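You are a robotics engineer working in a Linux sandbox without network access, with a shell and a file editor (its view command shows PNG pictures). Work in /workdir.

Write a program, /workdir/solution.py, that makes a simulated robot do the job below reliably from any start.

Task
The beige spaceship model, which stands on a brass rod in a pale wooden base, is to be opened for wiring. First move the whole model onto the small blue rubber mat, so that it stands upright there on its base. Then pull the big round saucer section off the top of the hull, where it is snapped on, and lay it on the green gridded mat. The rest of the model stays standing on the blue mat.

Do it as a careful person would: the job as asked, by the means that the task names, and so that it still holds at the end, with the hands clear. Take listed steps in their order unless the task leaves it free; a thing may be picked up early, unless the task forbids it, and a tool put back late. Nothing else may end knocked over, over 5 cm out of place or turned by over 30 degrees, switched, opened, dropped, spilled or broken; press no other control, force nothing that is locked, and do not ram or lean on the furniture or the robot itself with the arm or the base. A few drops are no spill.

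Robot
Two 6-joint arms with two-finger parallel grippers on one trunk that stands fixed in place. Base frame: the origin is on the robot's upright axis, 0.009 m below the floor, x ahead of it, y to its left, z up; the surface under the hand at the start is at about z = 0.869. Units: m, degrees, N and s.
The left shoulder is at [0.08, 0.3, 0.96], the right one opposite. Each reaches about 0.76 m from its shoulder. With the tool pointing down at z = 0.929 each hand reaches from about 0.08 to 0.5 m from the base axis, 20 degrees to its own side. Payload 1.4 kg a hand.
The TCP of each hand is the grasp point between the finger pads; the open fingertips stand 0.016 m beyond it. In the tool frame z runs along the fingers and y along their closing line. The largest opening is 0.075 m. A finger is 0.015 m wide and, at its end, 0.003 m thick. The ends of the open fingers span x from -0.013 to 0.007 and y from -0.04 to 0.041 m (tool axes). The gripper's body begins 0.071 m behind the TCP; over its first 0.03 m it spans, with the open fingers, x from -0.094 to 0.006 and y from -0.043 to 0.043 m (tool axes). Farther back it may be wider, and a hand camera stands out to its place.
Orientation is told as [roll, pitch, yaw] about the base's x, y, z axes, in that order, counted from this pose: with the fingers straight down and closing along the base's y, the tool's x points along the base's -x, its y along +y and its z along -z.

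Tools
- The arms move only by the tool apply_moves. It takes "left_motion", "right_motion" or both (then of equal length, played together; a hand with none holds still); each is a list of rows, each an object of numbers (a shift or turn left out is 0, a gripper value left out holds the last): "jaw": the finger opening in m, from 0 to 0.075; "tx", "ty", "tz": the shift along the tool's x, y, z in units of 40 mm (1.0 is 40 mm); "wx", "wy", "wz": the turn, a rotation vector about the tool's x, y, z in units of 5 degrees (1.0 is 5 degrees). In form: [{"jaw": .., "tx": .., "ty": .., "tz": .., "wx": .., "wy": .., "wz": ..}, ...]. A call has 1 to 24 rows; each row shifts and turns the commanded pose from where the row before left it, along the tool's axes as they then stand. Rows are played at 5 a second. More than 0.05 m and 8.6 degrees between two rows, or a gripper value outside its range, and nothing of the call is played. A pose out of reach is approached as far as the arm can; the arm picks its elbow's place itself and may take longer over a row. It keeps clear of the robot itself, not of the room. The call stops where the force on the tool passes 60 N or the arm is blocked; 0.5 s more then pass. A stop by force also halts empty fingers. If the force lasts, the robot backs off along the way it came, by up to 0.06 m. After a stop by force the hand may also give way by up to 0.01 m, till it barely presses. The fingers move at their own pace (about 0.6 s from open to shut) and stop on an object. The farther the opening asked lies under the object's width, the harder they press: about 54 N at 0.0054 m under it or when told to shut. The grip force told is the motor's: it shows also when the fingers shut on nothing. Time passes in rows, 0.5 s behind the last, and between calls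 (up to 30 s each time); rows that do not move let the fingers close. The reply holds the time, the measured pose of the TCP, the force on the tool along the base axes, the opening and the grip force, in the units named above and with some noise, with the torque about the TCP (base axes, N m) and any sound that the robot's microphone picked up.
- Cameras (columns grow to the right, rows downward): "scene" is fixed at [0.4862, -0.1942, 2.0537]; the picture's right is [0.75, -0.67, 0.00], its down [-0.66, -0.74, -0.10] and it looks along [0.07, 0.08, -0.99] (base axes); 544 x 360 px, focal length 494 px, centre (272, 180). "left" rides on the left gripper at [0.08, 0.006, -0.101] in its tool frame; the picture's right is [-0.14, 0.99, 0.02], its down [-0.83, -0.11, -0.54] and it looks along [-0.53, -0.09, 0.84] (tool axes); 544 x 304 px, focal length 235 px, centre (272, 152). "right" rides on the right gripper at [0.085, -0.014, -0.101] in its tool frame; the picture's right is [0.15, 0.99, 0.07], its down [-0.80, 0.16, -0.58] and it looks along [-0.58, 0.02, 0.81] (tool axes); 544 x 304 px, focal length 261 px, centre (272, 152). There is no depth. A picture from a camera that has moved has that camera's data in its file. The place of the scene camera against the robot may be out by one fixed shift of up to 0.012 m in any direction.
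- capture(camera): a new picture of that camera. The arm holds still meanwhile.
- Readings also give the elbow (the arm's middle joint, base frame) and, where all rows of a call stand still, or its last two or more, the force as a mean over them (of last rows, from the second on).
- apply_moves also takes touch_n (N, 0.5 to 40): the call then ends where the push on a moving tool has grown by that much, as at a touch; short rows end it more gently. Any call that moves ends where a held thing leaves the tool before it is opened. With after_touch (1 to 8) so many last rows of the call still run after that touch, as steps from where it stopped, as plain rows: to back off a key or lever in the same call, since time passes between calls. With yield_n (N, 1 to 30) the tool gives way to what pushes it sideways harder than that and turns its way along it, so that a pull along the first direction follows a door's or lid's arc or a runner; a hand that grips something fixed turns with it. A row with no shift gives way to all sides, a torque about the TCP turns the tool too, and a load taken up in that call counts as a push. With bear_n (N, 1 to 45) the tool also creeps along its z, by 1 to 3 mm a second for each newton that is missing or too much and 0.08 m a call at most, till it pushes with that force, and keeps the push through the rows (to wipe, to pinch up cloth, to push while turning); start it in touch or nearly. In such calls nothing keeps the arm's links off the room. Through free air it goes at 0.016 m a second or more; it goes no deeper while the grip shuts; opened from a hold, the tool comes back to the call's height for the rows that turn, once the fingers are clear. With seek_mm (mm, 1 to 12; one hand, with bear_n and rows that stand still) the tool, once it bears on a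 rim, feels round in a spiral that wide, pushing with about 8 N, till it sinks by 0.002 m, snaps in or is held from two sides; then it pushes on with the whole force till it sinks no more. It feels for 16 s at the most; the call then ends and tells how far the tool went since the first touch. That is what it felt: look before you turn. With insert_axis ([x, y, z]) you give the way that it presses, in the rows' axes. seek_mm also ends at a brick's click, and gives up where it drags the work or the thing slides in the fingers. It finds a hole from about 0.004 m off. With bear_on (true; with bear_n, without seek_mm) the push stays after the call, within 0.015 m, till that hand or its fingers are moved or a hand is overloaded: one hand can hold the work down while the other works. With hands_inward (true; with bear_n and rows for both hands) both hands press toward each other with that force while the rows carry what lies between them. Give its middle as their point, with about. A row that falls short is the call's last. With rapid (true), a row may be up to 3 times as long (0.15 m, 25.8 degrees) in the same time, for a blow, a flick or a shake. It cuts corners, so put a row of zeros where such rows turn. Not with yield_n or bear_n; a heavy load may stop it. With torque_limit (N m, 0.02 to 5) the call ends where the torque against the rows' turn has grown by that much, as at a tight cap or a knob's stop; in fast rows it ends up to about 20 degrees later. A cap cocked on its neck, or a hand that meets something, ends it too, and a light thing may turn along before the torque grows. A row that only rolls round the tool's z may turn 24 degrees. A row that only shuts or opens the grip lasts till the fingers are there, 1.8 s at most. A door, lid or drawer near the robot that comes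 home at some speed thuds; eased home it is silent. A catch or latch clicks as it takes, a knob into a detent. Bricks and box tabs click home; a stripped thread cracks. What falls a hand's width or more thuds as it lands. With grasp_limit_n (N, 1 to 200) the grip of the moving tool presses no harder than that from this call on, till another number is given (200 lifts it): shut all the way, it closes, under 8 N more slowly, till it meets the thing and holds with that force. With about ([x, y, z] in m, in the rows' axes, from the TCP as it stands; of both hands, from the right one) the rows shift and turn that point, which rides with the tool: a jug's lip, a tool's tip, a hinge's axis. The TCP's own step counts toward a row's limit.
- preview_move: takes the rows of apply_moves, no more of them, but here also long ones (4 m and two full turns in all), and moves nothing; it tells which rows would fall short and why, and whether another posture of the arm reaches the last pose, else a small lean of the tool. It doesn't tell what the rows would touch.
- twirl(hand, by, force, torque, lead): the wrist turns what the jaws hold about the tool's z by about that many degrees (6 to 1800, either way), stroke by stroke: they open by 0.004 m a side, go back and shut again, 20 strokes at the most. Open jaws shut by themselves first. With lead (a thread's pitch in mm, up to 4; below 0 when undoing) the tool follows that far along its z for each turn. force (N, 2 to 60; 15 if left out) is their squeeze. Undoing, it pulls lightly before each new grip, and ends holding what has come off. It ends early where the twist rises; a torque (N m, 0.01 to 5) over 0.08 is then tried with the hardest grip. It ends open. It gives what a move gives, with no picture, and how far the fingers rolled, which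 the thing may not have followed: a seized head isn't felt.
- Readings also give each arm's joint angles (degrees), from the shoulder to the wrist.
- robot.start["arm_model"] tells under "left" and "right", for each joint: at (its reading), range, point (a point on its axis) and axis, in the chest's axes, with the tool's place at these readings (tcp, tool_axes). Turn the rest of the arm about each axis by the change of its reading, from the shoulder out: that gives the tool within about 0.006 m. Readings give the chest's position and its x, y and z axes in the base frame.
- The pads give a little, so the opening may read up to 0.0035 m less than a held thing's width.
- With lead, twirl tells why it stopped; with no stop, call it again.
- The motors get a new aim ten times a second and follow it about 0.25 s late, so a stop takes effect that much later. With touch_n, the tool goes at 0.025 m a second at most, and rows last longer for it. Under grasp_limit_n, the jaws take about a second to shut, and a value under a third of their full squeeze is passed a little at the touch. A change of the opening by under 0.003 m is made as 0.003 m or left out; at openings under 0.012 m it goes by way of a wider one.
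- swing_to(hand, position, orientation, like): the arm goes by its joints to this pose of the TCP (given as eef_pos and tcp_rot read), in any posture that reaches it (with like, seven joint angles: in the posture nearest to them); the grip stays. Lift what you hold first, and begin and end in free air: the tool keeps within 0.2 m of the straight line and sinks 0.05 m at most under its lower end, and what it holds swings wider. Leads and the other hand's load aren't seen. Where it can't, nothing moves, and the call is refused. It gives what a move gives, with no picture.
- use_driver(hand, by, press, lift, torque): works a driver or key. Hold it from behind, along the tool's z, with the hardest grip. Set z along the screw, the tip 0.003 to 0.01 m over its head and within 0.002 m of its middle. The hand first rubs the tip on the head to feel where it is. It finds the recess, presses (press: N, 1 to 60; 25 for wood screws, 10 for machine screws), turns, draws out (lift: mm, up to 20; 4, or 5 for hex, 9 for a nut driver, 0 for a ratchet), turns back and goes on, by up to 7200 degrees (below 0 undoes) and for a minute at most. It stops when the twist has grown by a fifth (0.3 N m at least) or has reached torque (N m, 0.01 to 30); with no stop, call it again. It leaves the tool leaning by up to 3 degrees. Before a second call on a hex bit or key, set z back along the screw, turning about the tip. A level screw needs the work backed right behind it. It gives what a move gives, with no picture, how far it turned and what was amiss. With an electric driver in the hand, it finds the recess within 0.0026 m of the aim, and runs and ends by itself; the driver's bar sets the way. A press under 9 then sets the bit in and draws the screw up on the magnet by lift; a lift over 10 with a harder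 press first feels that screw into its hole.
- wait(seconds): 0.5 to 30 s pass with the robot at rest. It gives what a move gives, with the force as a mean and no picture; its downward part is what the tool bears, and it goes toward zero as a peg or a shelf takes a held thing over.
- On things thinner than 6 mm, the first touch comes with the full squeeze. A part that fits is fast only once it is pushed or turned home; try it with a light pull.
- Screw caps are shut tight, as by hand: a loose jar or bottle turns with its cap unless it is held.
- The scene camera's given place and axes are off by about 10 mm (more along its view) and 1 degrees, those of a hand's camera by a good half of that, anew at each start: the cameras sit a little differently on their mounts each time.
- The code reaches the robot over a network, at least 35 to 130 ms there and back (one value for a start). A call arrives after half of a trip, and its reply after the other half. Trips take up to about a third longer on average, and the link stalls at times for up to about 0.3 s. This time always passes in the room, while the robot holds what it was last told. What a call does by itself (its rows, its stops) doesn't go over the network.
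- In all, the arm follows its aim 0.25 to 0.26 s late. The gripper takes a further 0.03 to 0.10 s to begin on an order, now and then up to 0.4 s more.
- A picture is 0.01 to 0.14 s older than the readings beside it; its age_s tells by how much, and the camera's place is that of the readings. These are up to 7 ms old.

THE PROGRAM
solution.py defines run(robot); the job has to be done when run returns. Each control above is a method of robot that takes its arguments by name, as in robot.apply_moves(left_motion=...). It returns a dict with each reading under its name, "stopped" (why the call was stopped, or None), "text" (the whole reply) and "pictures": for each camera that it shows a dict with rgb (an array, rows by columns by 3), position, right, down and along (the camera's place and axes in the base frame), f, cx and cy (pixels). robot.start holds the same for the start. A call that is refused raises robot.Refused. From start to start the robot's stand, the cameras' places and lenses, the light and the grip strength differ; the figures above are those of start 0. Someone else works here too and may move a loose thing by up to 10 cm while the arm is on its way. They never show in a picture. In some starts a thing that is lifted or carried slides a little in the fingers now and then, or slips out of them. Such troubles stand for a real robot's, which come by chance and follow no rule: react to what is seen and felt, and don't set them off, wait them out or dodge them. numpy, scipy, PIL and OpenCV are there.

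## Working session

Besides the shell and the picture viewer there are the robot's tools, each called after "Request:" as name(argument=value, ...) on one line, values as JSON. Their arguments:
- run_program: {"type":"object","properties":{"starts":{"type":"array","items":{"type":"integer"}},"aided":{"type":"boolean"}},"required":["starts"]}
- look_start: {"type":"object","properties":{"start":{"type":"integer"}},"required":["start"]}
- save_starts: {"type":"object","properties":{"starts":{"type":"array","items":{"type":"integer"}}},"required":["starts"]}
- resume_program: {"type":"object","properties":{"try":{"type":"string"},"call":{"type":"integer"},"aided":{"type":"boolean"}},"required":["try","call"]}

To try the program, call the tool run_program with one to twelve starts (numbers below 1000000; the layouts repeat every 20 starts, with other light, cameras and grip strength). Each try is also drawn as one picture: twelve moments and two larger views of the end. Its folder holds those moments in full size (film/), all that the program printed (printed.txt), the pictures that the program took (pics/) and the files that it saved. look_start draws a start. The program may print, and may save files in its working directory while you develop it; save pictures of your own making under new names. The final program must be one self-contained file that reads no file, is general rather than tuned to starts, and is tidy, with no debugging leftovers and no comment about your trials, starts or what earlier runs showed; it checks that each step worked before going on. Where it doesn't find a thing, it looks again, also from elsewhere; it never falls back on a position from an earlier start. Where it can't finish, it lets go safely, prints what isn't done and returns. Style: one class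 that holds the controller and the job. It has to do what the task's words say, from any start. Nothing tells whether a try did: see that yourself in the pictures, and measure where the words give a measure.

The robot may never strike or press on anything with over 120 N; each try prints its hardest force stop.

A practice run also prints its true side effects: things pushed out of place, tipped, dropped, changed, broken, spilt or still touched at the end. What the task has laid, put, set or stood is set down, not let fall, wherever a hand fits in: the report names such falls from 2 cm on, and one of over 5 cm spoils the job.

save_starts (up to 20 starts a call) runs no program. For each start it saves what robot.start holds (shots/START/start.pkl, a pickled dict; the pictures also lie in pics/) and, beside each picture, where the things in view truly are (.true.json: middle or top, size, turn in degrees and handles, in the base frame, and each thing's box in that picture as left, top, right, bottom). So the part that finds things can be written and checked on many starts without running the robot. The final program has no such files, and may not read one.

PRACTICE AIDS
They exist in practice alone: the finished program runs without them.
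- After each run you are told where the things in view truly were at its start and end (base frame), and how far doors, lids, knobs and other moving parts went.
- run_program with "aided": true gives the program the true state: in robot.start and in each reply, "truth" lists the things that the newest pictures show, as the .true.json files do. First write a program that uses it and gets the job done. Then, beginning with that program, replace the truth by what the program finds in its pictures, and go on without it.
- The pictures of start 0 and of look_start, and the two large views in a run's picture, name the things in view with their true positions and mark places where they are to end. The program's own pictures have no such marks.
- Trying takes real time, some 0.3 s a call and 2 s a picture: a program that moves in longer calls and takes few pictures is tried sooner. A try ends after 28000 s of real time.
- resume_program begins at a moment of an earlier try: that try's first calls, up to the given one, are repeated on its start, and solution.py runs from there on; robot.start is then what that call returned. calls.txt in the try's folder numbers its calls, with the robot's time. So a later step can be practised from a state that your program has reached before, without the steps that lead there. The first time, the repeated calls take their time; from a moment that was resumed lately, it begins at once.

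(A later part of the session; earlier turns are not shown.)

View /tmp/m.png

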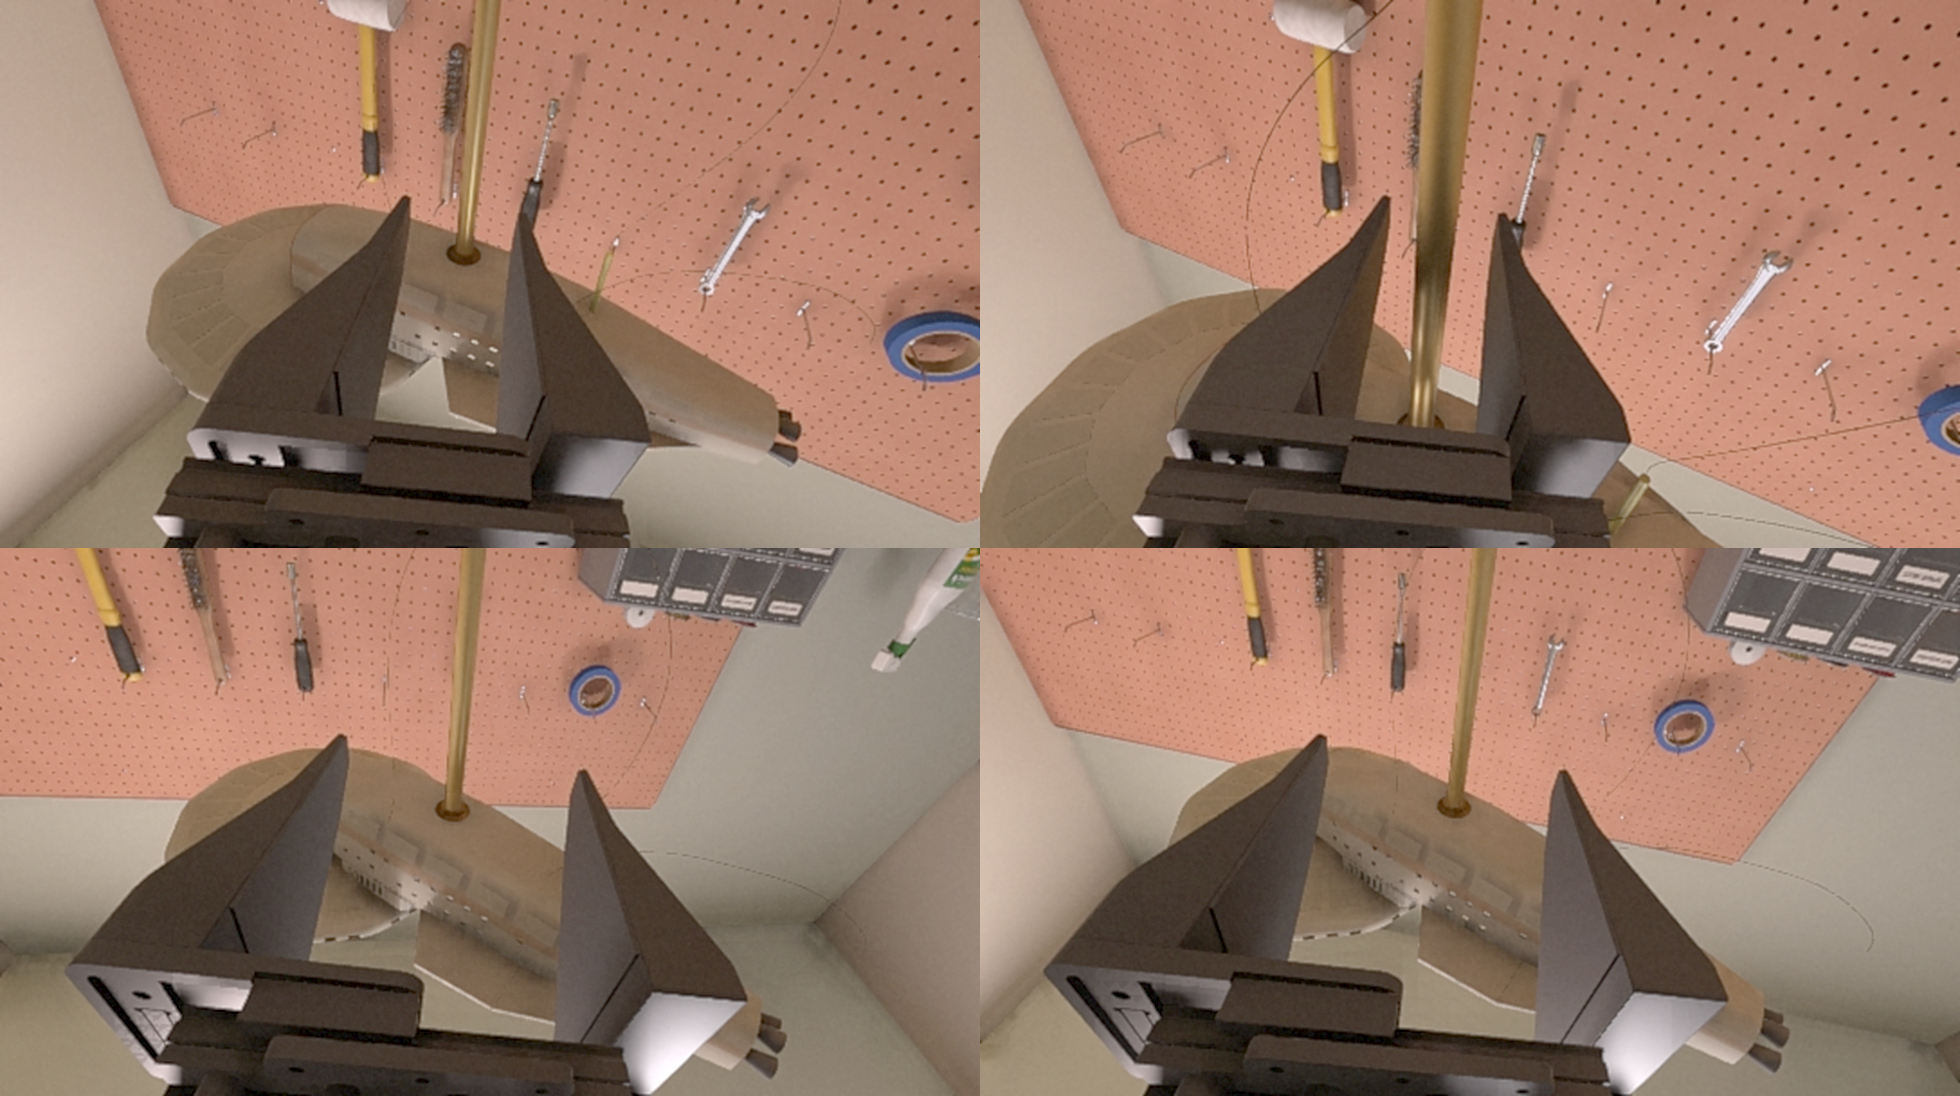

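View /tmp/m2.png

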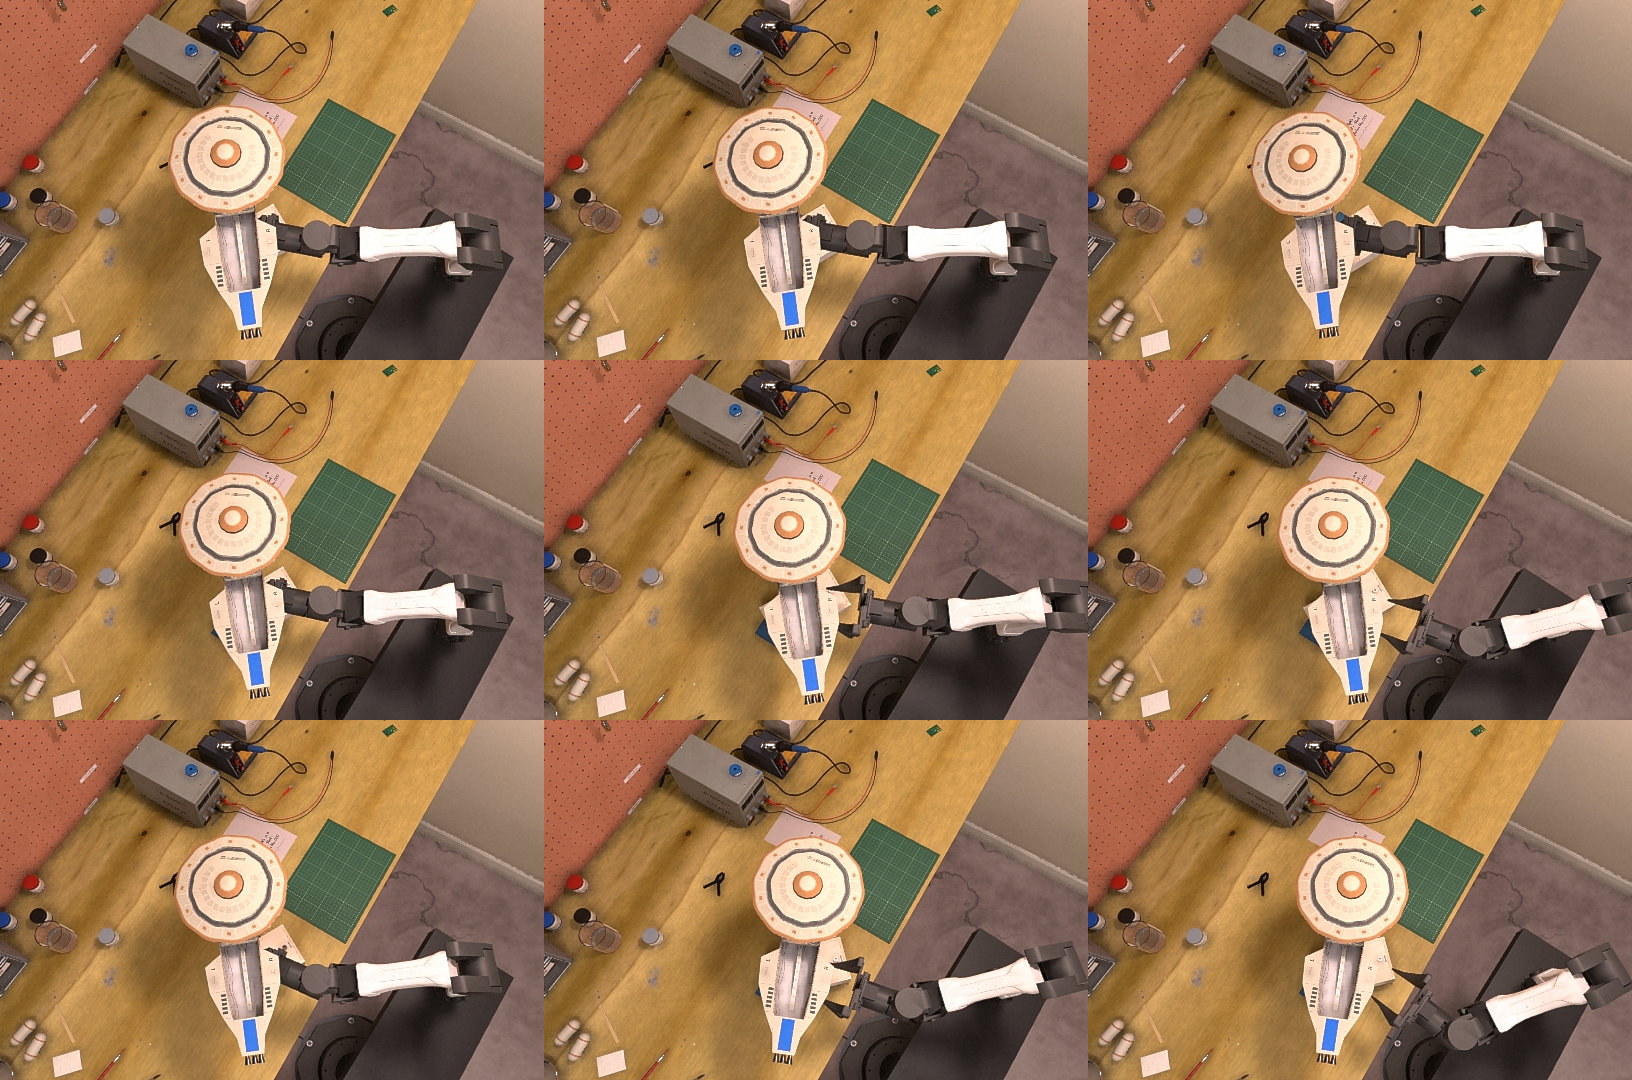

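```bash
cd /workdir && cat main.py dbg.py > solution.py
```

```text
(no output)
```

Request:
run_program(starts=[55507,51102,59915,61016], aided=true)

```text
start 55507: the program ran to its end; ended at 188 s after 101 calls; force stops 4, the hardest at 150 N; side effects: model tipped; deflector tipped; hull tape tipped; deflector on the floor; saucer broken; deflector was pushed out of place; picture: runs/045_start55507/film.png
truly, at the start (base frame, m): spaceship model middle [0.749, -0.131, 1.028], turned -86.0 degrees; soldering mat top [0.521, -0.02, 0.859], turned -80.0 degrees; green work mat middle [0.477, -0.394, 0.857], turned -86.0 degrees; soft dusting brush middle [0.587, 0.397, 0.859], turned -116.0 degrees; red paint brush middle [0.669, 0.411, 0.859], turned -92.0 degrees; silicone soldering mat middle [0.521, -0.02, 0.858], turned -86.0 degrees; wiring note middle [0.743, -0.367, 0.856], its own corners [[0.637, -0.311, 0.856], [0.649, -0.44, 0.856], [0.848, -0.423, 0.856], [0.837, -0.293, 0.856]], 100% lying open; sanding block middle [0.608, 0.597, 0.87], turned -86.0 degrees; ribbed paint test plate middle [0.763, 0.441, 0.858], turned -128.0 degrees; black lead middle [0.725, -0.521, 0.859]; red lead middle [0.729, -0.531, 0.859]; hull cover middle [0.718, 0.595, 0.86], turned -86.0 degrees; long crocodile clip middle [0.763, -0.563, 0.858], turned -96.0 degrees; wooden stirring stick middle [0.84, 0.374, 0.856], turned -21.0 degrees
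truly, at the end (base frame, m): spaceship model middle [0.426, -0.47, 0.888], turned -109.0 degrees; soldering mat top [0.521, -0.02, 0.859], turned -80.0 degrees; fine enamelled wire middle [0.282, -0.424, 0.997]; strip of masking tape middle [0.303, -0.337, 0.792], turned -109.0 degrees; green work mat middle [0.476, -0.394, 0.857], turned -86.0 degrees; soft dusting brush middle [0.587, 0.397, 0.859], turned -116.0 degrees
truly, parts that move: clamp lever turns from 0 (shut) to 42 (open) degrees: -0 at the start, -0 to -0 on the way, -0 at the end; voltage knob turns from 0 (shut) to 300 (open) degrees: 0 at the start, 0 to 0 on the way, 0 at the end; red rocker switch turns from -12 (shut) to 12 (open) degrees: -12 at the start, -12 to -12 on the way, -12 at the end
Stopped: no hand can carry the model to the blue mat
Not done: the model is not seen standing on the blue mat; the saucer is still on the hull; the saucer is not seen lying on the green mat
time 187.5

start 51102: the program ran to its end; ended at 228 s after 147 calls; force stops 0; side effects: none; picture: runs/045_start51102/film.png
truly, at the start (base frame, m): spaceship model middle [0.736, 0.116, 1.029], turned -89.0 degrees; soldering mat top [0.513, 0.239, 0.859], turned -83.0 degrees; silicone soldering mat middle [0.513, 0.239, 0.858], turned -89.0 degrees; green work mat middle [0.449, -0.133, 0.858], turned -89.0 degrees; black lead middle [0.689, -0.276, 0.859]; red lead middle [0.691, -0.289, 0.859]; long crocodile clip middle [0.693, -0.301, 0.858], turned -142.0 degrees; wiring note middle [0.717, -0.119, 0.856], its own corners [[0.615, -0.057, 0.856], [0.619, -0.187, 0.856], [0.819, -0.18, 0.856], [0.814, -0.051, 0.856]], 100% lying open; blue led board middle [0.631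, -0.595, 0.861], turned -64.0 degrees; red clip lead middle [0.786, -0.239, 0.857]; soft dusting brush middle [0.624, 0.635, 0.86], turned -113.0 degrees; soldering iron cord middle [0.843, -0.286, 0.895]
truly, at the end (base frame, m): spaceship model middle [0.485, 0.259, 1.034], turned -44.0 degrees; strip of masking tape middle [0.409, 0.343, 1.204], turned -44.0 degrees; fine enamelled wire middle [0.497, 0.228, 1.038]; soft dusting brush middle [0.624, 0.635, 0.86], turned -113.0 degrees; blue led board middle [0.631, -0.595, 0.861], turned -64.0 degrees; silicone soldering mat middle [0.513, 0.239, 0.858], turned -89.0 degrees
truly, parts that move: heat dial turns from 0 (shut) to 270 (open) degrees: 0 at the start, 0 to 0 on the way, 0 at the end; fine current knob turns from 0 (shut) to 300 (open) degrees: 0 at the start, 0 to 0 on the way, 0 at the end; current knob turns from 0 (shut) to 300 (open) degrees: 150 at the start, 150 to 150 on the way, 150 at the end; fine voltage knob turns from 0 (shut) to 300 (open) degrees: 0 at the start, 0 to 0 on the way, 0 at the end; voltage knob turns from 0 (shut) to 300 (open) degrees: 0 at the start, 0 to 0 on the way, 0 at the end; red rocker switch turns from -12 (shut) to 12 (open) degrees: -12 at the start, -12 to -12 on the way, -12 at the end; power button slides from 0 (shut) to 4 (open) mm: -0 at the start, -0 to -0 on the way, -0 at the end; clamp lever turns from 0 (shut) to 42 (open) degrees: -0 at the start, -0 to -0 on the way, -0 at the end
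Done.
time 227.5

start 59915: the program ran to its end; ended at 248 s after 155 calls; force stops 0; side effects: none; picture: runs/045_start59915/film.png
truly, at the start (base frame, m): spaceship model middle [0.735, -0.141, 1.03], turned -87.0 degrees; soldering mat top [0.507, -0.028, 0.86], turned -81.0 degrees; green work mat middle [0.459, -0.401, 0.859], turned -87.0 degrees; soft dusting brush middle [0.572, 0.395, 0.861], turned -64.0 degrees; red paint brush middle [0.598, 0.421, 0.861], turned -63.0 degrees; silicone soldering mat middle [0.507, -0.028, 0.859], turned -87.0 degrees; wiring note middle [0.726, -0.376, 0.857], its own corners [[0.621, -0.319, 0.857], [0.631, -0.449, 0.857], [0.831, -0.434, 0.857], [0.821, -0.304, 0.857]], 100% lying open; sanding block middle [0.601, 0.589, 0.872], turned -87.0 degrees; black lead middle [0.707, -0.53, 0.861]; red lead middle [0.71, -0.541, 0.861]; wooden stirring stick middle [0.791, 0.306, 0.858], turned -72.0 degrees; ribbed paint test plate middle [0.761, 0.478, 0.86], turned -84.0 degrees; hull cover middle [0.711, 0.585, 0.862], turned -87.0 degrees; long crocodile clip middle [0.723, -0.592, 0.86], turned -118.0 degrees; red clip lead middle [0.787, -0.503, 0.861]; long clip jaw middle [0.717, -0.603, 0.864], turned to -0.0 degrees (shut 0.0, open 22.0)
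truly, at the end (base frame, m): spaceship model middle [0.477, -0.003, 1.034], turned -41.0 degrees; saucer section middle [0.457, -0.416, 0.883], turned -75.0 degrees; green work mat middle [0.459, -0.401, 0.859], turned -87.0 degrees; sanding block middle [0.601, 0.589, 0.872], turned -87.0 degrees; soft dusting brush middle [0.572, 0.395, 0.861], turned -64.0 degrees; red paint brush middle [0.598, 0.421, 0.861], turned -63.0 degrees
truly, parts that move: long clip jaw turns from 0 (shut) to 22 (open) degrees: -0 at the start, -0 to -0 on the way, -0 at the end; power button slides from 0 (shut) to 4 (open) mm: -0 at the start, -0 to -0 on the way, -0 at the end; clamp lever turns from 0 (shut) to 42 (open) degrees: -0 at the start, -0 to -0 on the way, -0 at the end; red rocker switch turns from -12 (shut) to 12 (open) degrees: -12 at the start, -12 to -12 on the way, -12 at the end; fine voltage knob turns from 0 (shut) to 300 (open) degrees: 0 at the start, 0 to 0 on the way, 0 at the end
Done.
time 247.7

start 61016: the program ran to its end; ended at 190 s after 118 calls; force stops 0; side effects: none; picture: runs/045_start61016/film.png
truly, at the start (base frame, m): spaceship model middle [0.743, -0.084, 1.037], turned -94.0 degrees; soldering mat top [0.533, 0.059, 0.868], turned -88.0 degrees; green work mat middle [0.435, -0.305, 0.866], turned -94.0 degrees; silicone soldering mat middle [0.533, 0.059, 0.867], turned -94.0 degrees; soft dusting brush middle [0.66, 0.529, 0.868], turned -73.0 degrees; red paint brush middle [0.737, 0.495, 0.868], turned -94.0 degrees; wiring note middle [0.703, -0.316, 0.865], its own corners [[0.607, -0.246, 0.865], [0.599, -0.375, 0.865], [0.799, -0.387, 0.865], [0.806, -0.257, 0.865]], 100% lying open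; black lead middle [0.663, -0.466, 0.868]; red lead middle [0.663, -0.48, 0.868]; ribbed paint test plate middle [0.815, 0.462, 0.867], turned -107.0 degrees
truly, at the end (base frame, m): spaceship model middle [0.51, 0.086, 1.042], turned -54.0 degrees; saucer section middle [0.449, -0.308, 0.89], turned -58.0 degrees; green work mat middle [0.435, -0.305, 0.866], turned -94.0 degrees; blue led board middle [0.512, -0.804, 0.869], turned -141.0 degrees; barrel plug middle [0.627, -0.692, 0.87], turned -159.0 degrees; red lead middle [0.663, -0.48, 0.868]; black lead middle [0.663, -0.466, 0.868]; strip of masking tape middle [0.45, 0.182, 1.213], turned -54.0 degrees; soft dusting brush middle [0.66, 0.529, 0.868], turned -73.0 degrees
truly, parts that move: fine current knob turns from 0 (shut) to 300 (open) degrees: 0 at the start, 0 to 0 on the way, 0 at the end; current knob turns from 0 (shut) to 300 (open) degrees: 150 at the start, 150 to 150 on the way, 150 at the end; fine voltage knob turns from 0 (shut) to 300 (open) degrees: 0 at the start, 0 to 0 on the way, 0 at the end; voltage knob turns from 0 (shut) to 300 (open) degrees: 0 at the start, 0 to 0 on the way, 0 at the end; power button slides from 0 (shut) to 4 (open) mm: -0 at the start, -0 to -0 on the way, -0 at the end; clamp lever turns from 0 (shut) to 42 (open) degrees: -0 at the start, -0 to -0 on the way, -0 at the end
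Done.
time 190.3
```

```bash
cd /workdir && cp main.py solution.py; grep -vE "see_mat|travel|park|survey|settle|approach|TRUTH moved saucer" runs/045_start55507/log.txt | sed 's/  */ /g' | cut -c1-215 | sed -n 9,125p; cat runs/045_start55507/pics/000_scene.json
```

```text
[ 7] search T[ 0.758 -0.183 0.831][ -0.2 1.2 -86.4] share 0.78
[ 7] see_model scene ns -> True T[ 0.758 -0.183 0.862][ 0. 0. -86.4] bench 0.8620 vs true [-0. 3. 6.] yaw -86.0 tilt 0 foot [0.855, 1.201]
[ 7] look_closely left
[ 9] fit T[ 0.759 -0.183 0.861][ 0. 0. -86.3] share 0.77 moved[ 1. -0. -1.][ 0. -0. 0.] vs true [-0. 3. 6.] yaw -86.0 tilt 0 foot [0.855, 1.201]
[ 9] see_model scene ns -> True T[ 0.759 -0.183 0.861][ 0. 0. -86.3] bench 0.8620 vs true [0. 3. 6.] yaw -86.0 tilt 0 foot [0.855, 1.201]
[ 10] fit T[ 0.766 -0.188 0.855][ -1. -0.6 -85.5] share 0.72 moved[ 8. -6. -5.][-0.7 0.9 0.9] 
[ 10] register left -> H[-0.169 -0.215 0.206]az51 dip18.3 T[ 0.764 -0.188 0.86 ][ 0. 0. -86.3] bench 0.8609 vs true [ 6. -3. 5.] yaw -86.0 tilt 0 foot [0.855, 1.201] dq[ 0.1 -0. -0. -0.3 -0.4 -1.2] sh[-2. 1. 1.]
[ 10] =look_closely -> None 
[ 11] look_closely right
[ 13] fit T[ 0.764 -0.188 0.86 ][ -0. 0. -86.4] share 0.77 moved[-0. 0. 0.][ 0. 0. -0.] vs true [ 6. -3. 5.] yaw -86.0 tilt 0 foot [0.855, 1.201]
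[ 13] see_model scene ns -> True T[ 0.764 -0.188 0.86 ][ 0. 0. -86.4] bench 0.8609 vs true [ 6. -3. 5.] yaw -86.0 tilt 0 foot [0.855, 1.201]
[ 14] fit T[ 0.768 -0.188 0.87 ][ 2.8 -4. -84.2] share 0.77 moved[-6. 4. -1.][-3.8 -3.1 2.3] 
[ 14] register right -> H[ 0.028 -0.22 0.199]az94 dip21.1 T[ 0.764 -0.187 0.858][ 0. 0. -86.4] bench 0.8581 vs true [ 5. -1. 2.] yaw -86.0 tilt 0 foot [0.855, 1.201] dq[-0.2 0.1 0.1 1.8 0.6 4.2] sh[ 9. -2. 4.]
[ 14] =look_closely -> None 
[ 15] fit T[ 0.764 -0.187 0.858][ 0. 0. -86.4] share 0.77 moved[ 0. -0. 0.][ 0. -0. 0.] vs true [ 5. -1. 2.] yaw -86.0 tilt 0 foot [0.855, 1.201]
[ 15] see_model scene ns -> True T[ 0.764 -0.187 0.858][ 0. 0. -86.4] bench 0.8581 vs true [ 5. -1. 2.] yaw -86.0 tilt 0 foot [0.855, 1.201]
[ 15] move_model
[ 15] plan_carry -> (right,H[0.005 0.011 0.202]az70 dip-0.0,-46.351) 
[ 15] take right H[0.005 0.011 0.202]az70 dip-0.0 rod
[ 17] fit T[ 0.765 -0.187 0.857][ 0. 0. -86.3] share 0.76 moved[ 1. -0. -1.][ 0. -0. 0.] vs true [ 6. -1. 1.] yaw -86.0 tilt 0 foot [0.855, 1.201]
[ 17] see_model scene ns -> True T[ 0.765 -0.187 0.857][ 0. 0. -86.3] bench 0.8581 vs true [ 6. -1. 1.] yaw -86.0 tilt 0 foot [0.855, 1.201]
[ 18] fit T[ 0.767 -0.188 0.857][ 0.4 -0.2 -86.3] share 0.77 moved[ 1. -1. -0.][-0.1 -0.4 -0. ] 
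[ 18] register right -> H[-0.036 -0.105 0.203]az70 dip0.8 T[ 0.765 -0.187 0.857][ 0. 0. -86.3] bench 0.8579 vs true [ 6. -1. 1.] yaw -86.0 tilt 0 foot [0.855, 1.201] dq[-0.1 0.2 0.1 1.9 0.7 4.3] sh[ 9. -2. 5.]
[ 19] set_jaw right 0.034 -> True err[-1. -1. -0.][0.1 0.2 0.1] F[-3.1 -1.5 -0.3] w0.0346 g0.1
[ 20] move right H[ 0.661 -0.158 1.059]az-16 dip-0.0 0.012 -> True err[-2. -0. 2.][0.2 0.1 0.1] F[-1.4 -1.1 2.2] w0.0346 g0.0
[ 21] fit T[ 0.765 -0.187 0.857][ 0. 0. -86.3] share 0.75 moved[-0. -0. -0.][ 0. -0. 0.] vs true [ 6. -1. 1.] yaw -86.0 tilt 0 foot [0.855, 1.201]
[ 21] see_model scene ns -> True T[ 0.765 -0.187 0.857][ 0. 0. -86.3] bench 0.8579 vs true [ 6. -1. 1.] yaw -86.0 tilt 0 foot [0.855, 1.201]
[ 22] fit T[ 0.766 -0.187 0.857][ 0.3 -0.1 -86.7] share 0.73 moved[ 0. 0. -0.][-0.1 -0.3 -0.4] 
[ 22] register right -> H[-0.035 -0.104 0.204]az70 dip0.4 T[ 0.765 -0.187 0.856][ 0. 0. -86.3] bench 0.8577 vs true [ 6. -1. 1.] yaw -86.0 tilt 0 foot [0.855, 1.201] dq[-0. 0.2 0.1 1.9 0.6 4.3] sh[ 9. -3. 5.]
[ 23] move right H[ 0.728 -0.178 1.058]az-16 dip-0.0 0.012 -> True err[-2. 1. 6.][ 0.4 -0.5 -0.1] F[-7.8 -2.3 0.7] w0.0346 g0.1
[ 25] fit T[ 0.765 -0.187 0.856][ 0. -0. -86.3] share 0.75 moved[ 0. -0. -0.][-0. -0. -0.] vs true [ 6. -1. 1.] yaw -86.0 tilt 0 foot [0.855, 1.201]
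[ 25] see_model scene ns -> True T[ 0.765 -0.187 0.856][ 0. 0. -86.3] bench 0.8577 vs true [ 6. -2. 1.] yaw -86.0 tilt 0 foot [0.855, 1.201]
[ 26] fit T[ 0.761 -0.191 0.853][ 0.3 -0.7 -85.4] share 0.82 moved[-6. -2. -3.][-0.7 -0.3 0.9] 
[ 26] register right -> H[-0.014 -0.031 0.206]az69 dip0.5 T[ 0.765 -0.187 0.856][ 0. 0. -86.3] bench 0.8574 vs true [ 6. -1. 0.] yaw -86.0 tilt 0 foot [0.855, 1.201] dq[0.1 0. 0.3 2. 1. 4.5] sh[13. -2. 7.]
[ 27] move right H[ 0.776 -0.192 1.058]az-16 dip-0.0 0.012 -> True err[0. 2. 2.][ 0.3 -0.1 0.1] F[-8.5 -1.9 -2.2] w0.0346 g0.0
[ 29] fit T[ 0.764 -0.186 0.857][ 0. 0. -86.3] share 0.76 moved[-1. 0. 1.][ 0. -0. 0.] vs true [ 6. -1. 1.] yaw -86.0 tilt 0 foot [0.855, 1.201]
[ 29] see_model scene ns -> True T[ 0.764 -0.186 0.857][ 0. 0. -86.3] bench 0.8574 vs true [ 6. -1. 1.] yaw -86.0 tilt 0 foot [0.855, 1.201]
[ 30] fit T[ 0.761 -0.188 0.855][ -0.4 -0.3 -86.4] share 0.80 moved[-2. -1. -2.][-0.4 0.4 -0.1] 
[ 30] register right -> H[0.005 0.013 0.202]az70 dip-0.4 T[ 0.764 -0.186 0.857][ 0. 0. -86.3] bench 0.8574 vs true [ 6. -1. 1.] yaw -86.0 tilt 0 foot [0.855, 1.201] dq[ 0.2 -0. 0.3 2. 1. 4.6] sh[14. -2. 7.]
[ 31] set_jaw right 0.000 50 -> True err[ 0. -1. -1.][-1.4 0.1 -0.1] F[1. 0.8 0.7] w0.009 g55.1
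[ 31] =take -> True 
[ 31] carry right -46.351
[ 31] lift right
[ 32] bear right 5.000 -> True err[ 0. -1. 3.][-1.4 -0.2 0. ] F[-1. 0.2 -2.6] w0.009 g54.8
[ 33] bear right 6.000 -> True err[ 1. -2. 3.][-1.4 -0.5 -0.1] F[-11. -2.4 -6.3] w0.009 g54.7
[ 34] bear right 7.000 -> True err[ 1. -1. 6.][-0.7 -1. -0.1] F[-8.3 -2.8 -7.3] w0.009 g54.7
[ 35] bear right 8.000 -> True err[ 2. -2. 9.][-0. -1.9 0.1] F[-3.9 -0.3 -7.6] w0.009 g55.1
[ 36] bear right 9.000 -> True err[ 3. -1. 15.][ 0.5 -3.1 0.1] F[ -6.3 -1.7 -11. ] w0.009 g55.4
[ 37] TRUTH moved spaceship model [0.754, -0.13, 1.041] [0.752, -0.131, 1.06] yaw -86.0 tilt 3 [0.877, 1.243]
[ 37] move right H[ 0.777 -0.191 1.083]az-16 dip-0.1 0.006 7.500 -> True err[ 2. -1. 10.][ 0.3 -2.3 0.2] F[-9.4 -3. -8.9] w0.009 g54.8
[ 38] =lift -> True 
[ 39] fit T[ 0.767 -0.18 0.882][ 0.4 2.1 -86. ] share 0.78 moved[ 2. -1. -4.][0.6 0.5 0.1] vs true [ 7. -1. 0.] yaw -86.0 tilt 2 foot [0.877, 1.235]
[ 39] fit T[ 0.767 -0.18 0.882][ 0.4 2.1 -86. ] share 0.78 moved[ 2. -8. 21.][ 2.1 -0.2 0.2] vs true [ 7. -1. -0.] yaw -86.0 tilt 2 foot [0.877, 1.235]
[ 39] track right H[0.006 0.013 0.201]az70 dip-0.3 -> H[0.006 0.012 0.204]az70 dip-0.7 T[ 0.767 -0.18 0.884][ 0.6 1.8 -86. ] bench 0.8574 vs true [ 6. -0. 2.] yaw -86.0 tilt 2 foot [0.877, 1.235]
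[ 40] TRUTH moved spaceship model [0.75, -0.131, 1.056] [0.709, -0.104, 1.059] yaw -80.0 tilt 1 [0.884, 1.234]
[ 40] move right H[ 0.74 -0.158 1.091]az-10 dip-0.7 0.012 -> True err[ 2. -2. 2.][ 0.4 -0.1 -0.3] F[ 8.4 3.7 -5.1] w0.009 g55.2
[ 41] fit T[ 0.729 -0.155 0.887][ -0.2 0.7 -80. ] share 0.78 moved[ 1. -1. -2.][ 0.3 0.4 -0.2] vs true [5. 0. 1.] yaw -80.0 tilt 1 foot [0.884, 1.234]
[ 41] fit T[ 0.729 -0.155 0.887][ -0.2 0.7 -80. ] share 0.78 moved[ 3. -3. 27.][ 0.6 0.3 -0.5] vs true [ 5. -0. 1.] yaw -80.0 tilt 1 foot [0.884, 1.234]
[ 41] track right H[0.006 0.012 0.204]az70 dip-0.7 -> H[0.005 0.011 0.205]az70 dip-0.9 T[ 0.729 -0.155 0.888][ -0. 0.5 -79.9] bench 0.8574 vs true [5. 0. 2.] yaw -80.0 tilt 1 foot [0.884, 1.234]
[ 42] TRUTH moved spaceship model [0.709, -0.104, 1.059] [0.666, -0.08, 1.062] yaw -73.0 tilt 1 [0.887, 1.236]
[ 42] move right H[ 0.702 -0.131 1.092]az-3 dip-0.9 0.012 -> True err[ 3. -3. 3.][ 0.4 -0.3 -0.3] F[ 8.3 2.5 -6.2] w0.009 g54.8
[ 44] fit T[ 0.692 -0.129 0.888][ -0. 0.3 -73.2] share 0.79 moved[ 1. 0. -2.][ 0.1 0.4 -0.1] vs true [6. 0. 1.] yaw -73.0 tilt 0 foot [0.886, 1.234]
[ 44] fit T[ 0.692 -0.129 0.887][ -0. 0.3 -73.2] share 0.79 moved[ 3. -1. 28.][ 0.2 0.1 -0.2] vs true [6. 0. 0.] yaw -73.0 tilt 0 foot [0.886, 1.234]
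[ 44] track right H[0.005 0.011 0.205]az70 dip-0.9 -> H[0.005 0.011 0.206]az70 dip-1.0 T[ 0.692 -0.129 0.888][ 0.1 0.2 -73.2] bench 0.8574 vs true [5. 0. 1.] yaw -73.0 tilt 0 foot [0.886, 1.234]
[ 45] TRUTH moved spaceship model [0.665, -0.079, 1.06] [0.619, -0.056, 1.064] yaw -66.0 tilt 1 [0.889, 1.238]
[ 45] move right H[ 0.665 -0.104 1.093]az4 dip-1.0 0.012 -> True err[-0. -0. 4.][ 0.2 -0.4 -0.4] F[ 7.6 2.6 -5.8] w0.009 g55.3
[ 46] fit T[ 0.655 -0.1 0.891][ 0.6 0.3 -66.7] share 0.81 moved[ 1. 2. -1.][ 0.3 -0. -0. ] vs true [ 7. 3. -1.] yaw -66.0 tilt 1 foot [0.889, 1.238]
[ 46] fit T[ 0.656 -0.099 0.89 ][ 0.8 0.4 -66.7] share 0.80 moved[ 1. 1. 30.][ 0.7 -0.6 -0.3] vs true [ 8. 3. -1.] yaw -66.0 tilt 1 foot [0.889, 1.238]
[ 46] track right H[0.005 0.011 0.206]az70 dip-1.0 -> H[0.006 0.01 0.206]az70 dip-1.0 T[ 0.654 -0.101 0.891][ 0.5 0.2 -66.7] bench 0.8574 vs true [ 7. 2. -0.] yaw -66.0 tilt 1 foot [0.889, 1.238]
[ 47] TRUTH moved spaceship model [0.619, -0.056, 1.064] [0.577, -0.033, 1.063] yaw -60.0 tilt 0 [0.89, 1.236]
[ 47] move right H[ 0.628 -0.077 1.093]az10 dip-1.0 0.012 -> True err[0. 0. 3.][-0. -0.1 -0.2] F[ 5.4 3.1 -5.4] w0.009 g54.6
[ 48] fit T[ 0.614 -0.078 0.889][ -0.6 -0.2 -60. ] share 0.80 moved[-1. 0. -1.][-0.4 0.5 -0.1] vs true [ 6. 1. -2.] yaw -60.0 tilt 0 foot [0.89, 1.236]
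[ 48] fit T[ 0.613 -0.08 0.888][ -0.9 -0.3 -60.1] share 0.81 moved[-0. -0. 28.][-0.7 0.6 -0.4] vs true [ 5. 0. -3.] yaw -60.0 tilt 0 foot [0.89, 1.236]
[ 48] track right H[0.006 0.01 0.206]az70 dip-1.0 -> H[0.006 0.01 0.207]az70 dip-1.3 T[ 0.615 -0.077 0.89 ][ -0.3 -0.1 -60. ] bench 0.8574 vs true [ 6. 1. -1.] yaw -60.0 tilt 0 foot [0.89, 1.236]
[ 49] TRUTH moved spaceship model [0.577, -0.033, 1.063] [0.535, -0.013, 1.062] yaw -53.0 tilt 0 [0.889, 1.236]
[ 49] move right H[ 0.59 -0.051 1.094]az17 dip-1.3 0.012 -> True err[ 0. -0. 1.][-0.1 -0. -0.2] F[ 5.6 3.4 -5.7] w0.009 g55.2
[ 50] fit T[ 0.577 -0.054 0.888][ -0.5 -0.4 -53.4] share 0.80 moved[-0. 1. -0.][-0.5 0.2 -0.2] vs true [ 5. 1. -2.] yaw -53.0 tilt 0 foot [0.889, 1.236]
[ 50] fit T[ 0.578 -0.055 0.887][ -0.6 -0.6 -53.5] share 0.80 moved[ 0. 0. 27.][-0.8 0.1 -0.4] vs true [ 6. 1. -3.] yaw -53.0 tilt 0 foot [0.889, 1.236]
[ 50] track right H[0.006 0.01 0.207]az70 dip-1.3 -> H[0.006 0.01 0.207]az70 dip-1.5 T[ 0.578 -0.053 0.888][ -0.3 -0.3 -53.4] bench 0.8574 vs true [ 6. 1. -1.] yaw -53.0 tilt 0 foot [0.889, 1.236]
[ 51] TRUTH moved spaceship model [0.535, -0.013, 1.062] [0.496, 0.007, 1.066] yaw -46.0 tilt 1 [0.891, 1.241]
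[ 51] move right H[ 0.554 -0.024 1.094]az24 dip-1.5 0.012 -> True err[ 2. -1. 5.][ 0.2 -0.3 -0.1] F[ 5.3 2.5 -6.1] w0.009 g54.7
[ 53] fit T[ 0.56 -0.01 0.886][ 3.8 -0.3 -45.9] share 0.81 moved[ 8. 8. -1.][ 2.5 -3.1 0.4] vs true [16. 11. -4.] yaw -46.0 tilt 1 foot [0.887, 1.235]
[ 53] fit T[ 0.561 -0.01 0.885][ 3.9 -0.4 -45.9] share 0.81 moved[ 7. 7. 25.][ 2.4 -3.1 0.4] vs true [16. 11. -5.] yaw -46.0 tilt 1 foot [0.887, 1.235]
[ 53] track right H[0.006 0.01 0.207]az70 dip-1.5 -> H[ 0.007 -0.001 0.208]az70 dip2.4 T[ 0.56 -0.01 0.886][ 3.8 -0.3 -45.9] bench 0.8574 vs true [16. 11. -4.] yaw -46.0 tilt 1 foot [0.887, 1.235]
[ 54] TRUTH moved spaceship model [0.493, 0.007, 1.061] [0.483, 0.001, 1.062] yaw -46.0 tilt 3 [0.881, 1.243]
[ 54] move right H[ 0.546 -0.032 1.096]az23 dip2.4 0.012 -> True err[-2. 1. -3.][ 0.1 -0.1 0.3] F[ 1.9 1.6 -7.8] w0.009 g54.8
[ 55] fit T[ 0.556 -0.01 0.885][ 3.5 -0.1 -45.7] share 0.79 moved[ 7. 6. -0.][ 2.2 -2.5 0.3] vs true [22. 17. -6.] yaw -46.0 tilt 3 foot [0.881, 1.243]
[ 55] fit T[ 0.556 -0.011 0.884][ 3.5 -0.1 -45.7] share 0.79 moved[ 4. 7. 24.][ 2.3 -2.6 0.6] vs true [23. 17. -6.] yaw -46.0 tilt 3 foot [0.881, 1.243]
[ 55] track right H[ 0.007 -0.001 0.208]az70 dip2.4 -> H[ 0.007 -0.01 0.209]az69 dip5.5 T[ 0.556 -0.01 0.885][ 3.5 -0.1 -45.7] bench 0.8574 vs true [22. 17. -6.] yaw -46.0 tilt 3 foot [0.881, 1.243]
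[ 55] =carry -> H[ 0.007 -0.01 0.209]az69 dip5.5 
[ 55] set_down right H[ 0.007 -0.01 0.209]az69 dip5.5
[ 56] TRUTH moved spaceship model [0.483, 0.001, 1.062] [0.487, -0.001, 1.049] yaw -45.0 tilt 9 [0.855, 1.242]
[ 56] move right H[ 0.553 -0.022 1.069]az24 dip5.5 0.004 0.000 -> True err[-2. -7. 4.][ 0.2 0.6 -0.8] F[-6.8 -6.3 0.8] w0.009 g55.3
[ 57] fit T[ 0.542 -0.018 0.867][ -2.1 2.1 -44.4] share 0.77 moved[-1. -1. 3.][-0.1 2.3 2.2] vs true [20. 18. -8.] yaw -45.0 tilt 9 foot [0.855, 1.242]
[ 57] fit T[0.553 0.008 0.871][ 2.3 3.8 -44. ] share 0.76 moved[2. 3. 9.][4.2 1.1 1.7] vs true [26. 30. -3.] yaw -45.0 tilt 9 foot [0.855, 1.242]
[ 57] track right H[ 0.007 -0.01 0.209]az69 dip5.5 -> H[ 0.007 -0.009 0.206]az67 dip3.3 T[ 0.542 -0.018 0.867][ -2.1 2.1 -44.4] bench 0.8574 vs true [20. 18. -8.] yaw -45.0 tilt 9 foot [0.855, 1.242]
[ 57] =set_down -> None 
[ 57] let_go right H[0.005 0.011 0.202]az70 dip-0.0
[ 58] set_jaw right 0.034 24 -> True err[-1. -7. 2.][-0. 0.6 -0.9] F[-4.8 -3.1 0.3] w0.0339 g0.0
[ 59] TRUTH moved spaceship model [0.488, 0.001, 1.046] [0.471, 0.001, 1.036] yaw -53.0 tilt 2 [0.858, 1.215]
[ 59] move right H[ 0.553 -0.014 1.062]az26 dip-0.0 0.008 -> True err[ 1. -2. 4.][-0.4 0. -0.7] F[-0.1 0.3 0.8] w0.0339 g0.1
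[ 60] TRUTH moved spaceship model [0.471, 0.001, 1.036] [0.44, -0.012, 1.032] yaw -56.0 tilt 2 [0.852, 1.212]
[ 60] move right H[ 0.445 -0.066 1.062]az26 dip-0.0 0.015 -> True err[ 3. 2. -1.][-0.7 0.3 0.3] F[3.5 2.1 0.1] w0.0339 g0.0
[ 61] set_jaw right 0.075 -> True err[ 3. 1. -2.][-0.7 0.4 0.2] F[ 3.7 1.4 -0.1] w0.0746 g0.1
[ 61] =let_go -> None 
[ 61] =move_model -> None 
[ 62] fit T[ 0.487 -0.041 0.854][ -0.2 0. -49.7] share 0.37 moved[-55. -23. -6.][-0.1 0.2 -5.3] vs true [ 7. 9. -6.] yaw -56.0 tilt 2 foot [0.852, 1.212]
[ 62] search T[ 0.485 -0.048 0.859][ 2.1 -0.4 -57. ] share 0.80
[ 62] see_model scene ns -> True T[ 0.485 -0.048 0.859][ 0. 0. -57.] bench 0.8574 vs true [10. 7. -0.] yaw -56.0 tilt 2 foot [0.852, 1.212]
[ 62] move_model
[ 62] plan_carry -> (right,H[0.008 0.01 0.202]az60 dip-0.0,-47.010) 
[ 62] take right H[0.008 0.01 0.202]az60 dip-0.0 rod
[ 64] fit T[ 0.472 -0.044 0.861][ 1. 0.4 -57.2] share 0.76 moved[-14. 4. 2.][ 0.9 -0.6 -0.2] vs true [-2. 6. 2.] yaw -57.0 tilt 3 foot [0.849, 1.215]
[ 64] see_model scene ns -> True T[ 0.472 -0.044 0.861][ 0. 0. -57.2] bench 0.8574 vs true [-0. 9. 2.] yaw -57.0 tilt 3 foot [0.849, 1.215]
[ 65] move right H[ 0.378 -0.055 1.061]az3 dip-0.0 0.015 -> True err[ 3. -1. 0.][-0.1 0.1 0.3] F[ 2. 0.4 -0.6] w0.0746 g0.0
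[ 66] set_jaw right 0.075 -> True err[ 3. -1. 0.][-0.1 0.1 0.3] F[3. 1. 0.2] w0.0746 g0.1
[ 66] =take -> False 
{"position": [0.3827, 0.0665, 1.9953], "right": [-0.8185, -0.5745, 0.0], "down": [-0.5493, 0.7827, -0.2926], "along": [0.1681, -0.2395, -0.9562], "f": 414.3, "cx": 272.0, "cy": 180.0, "age_s": 0.049}
```

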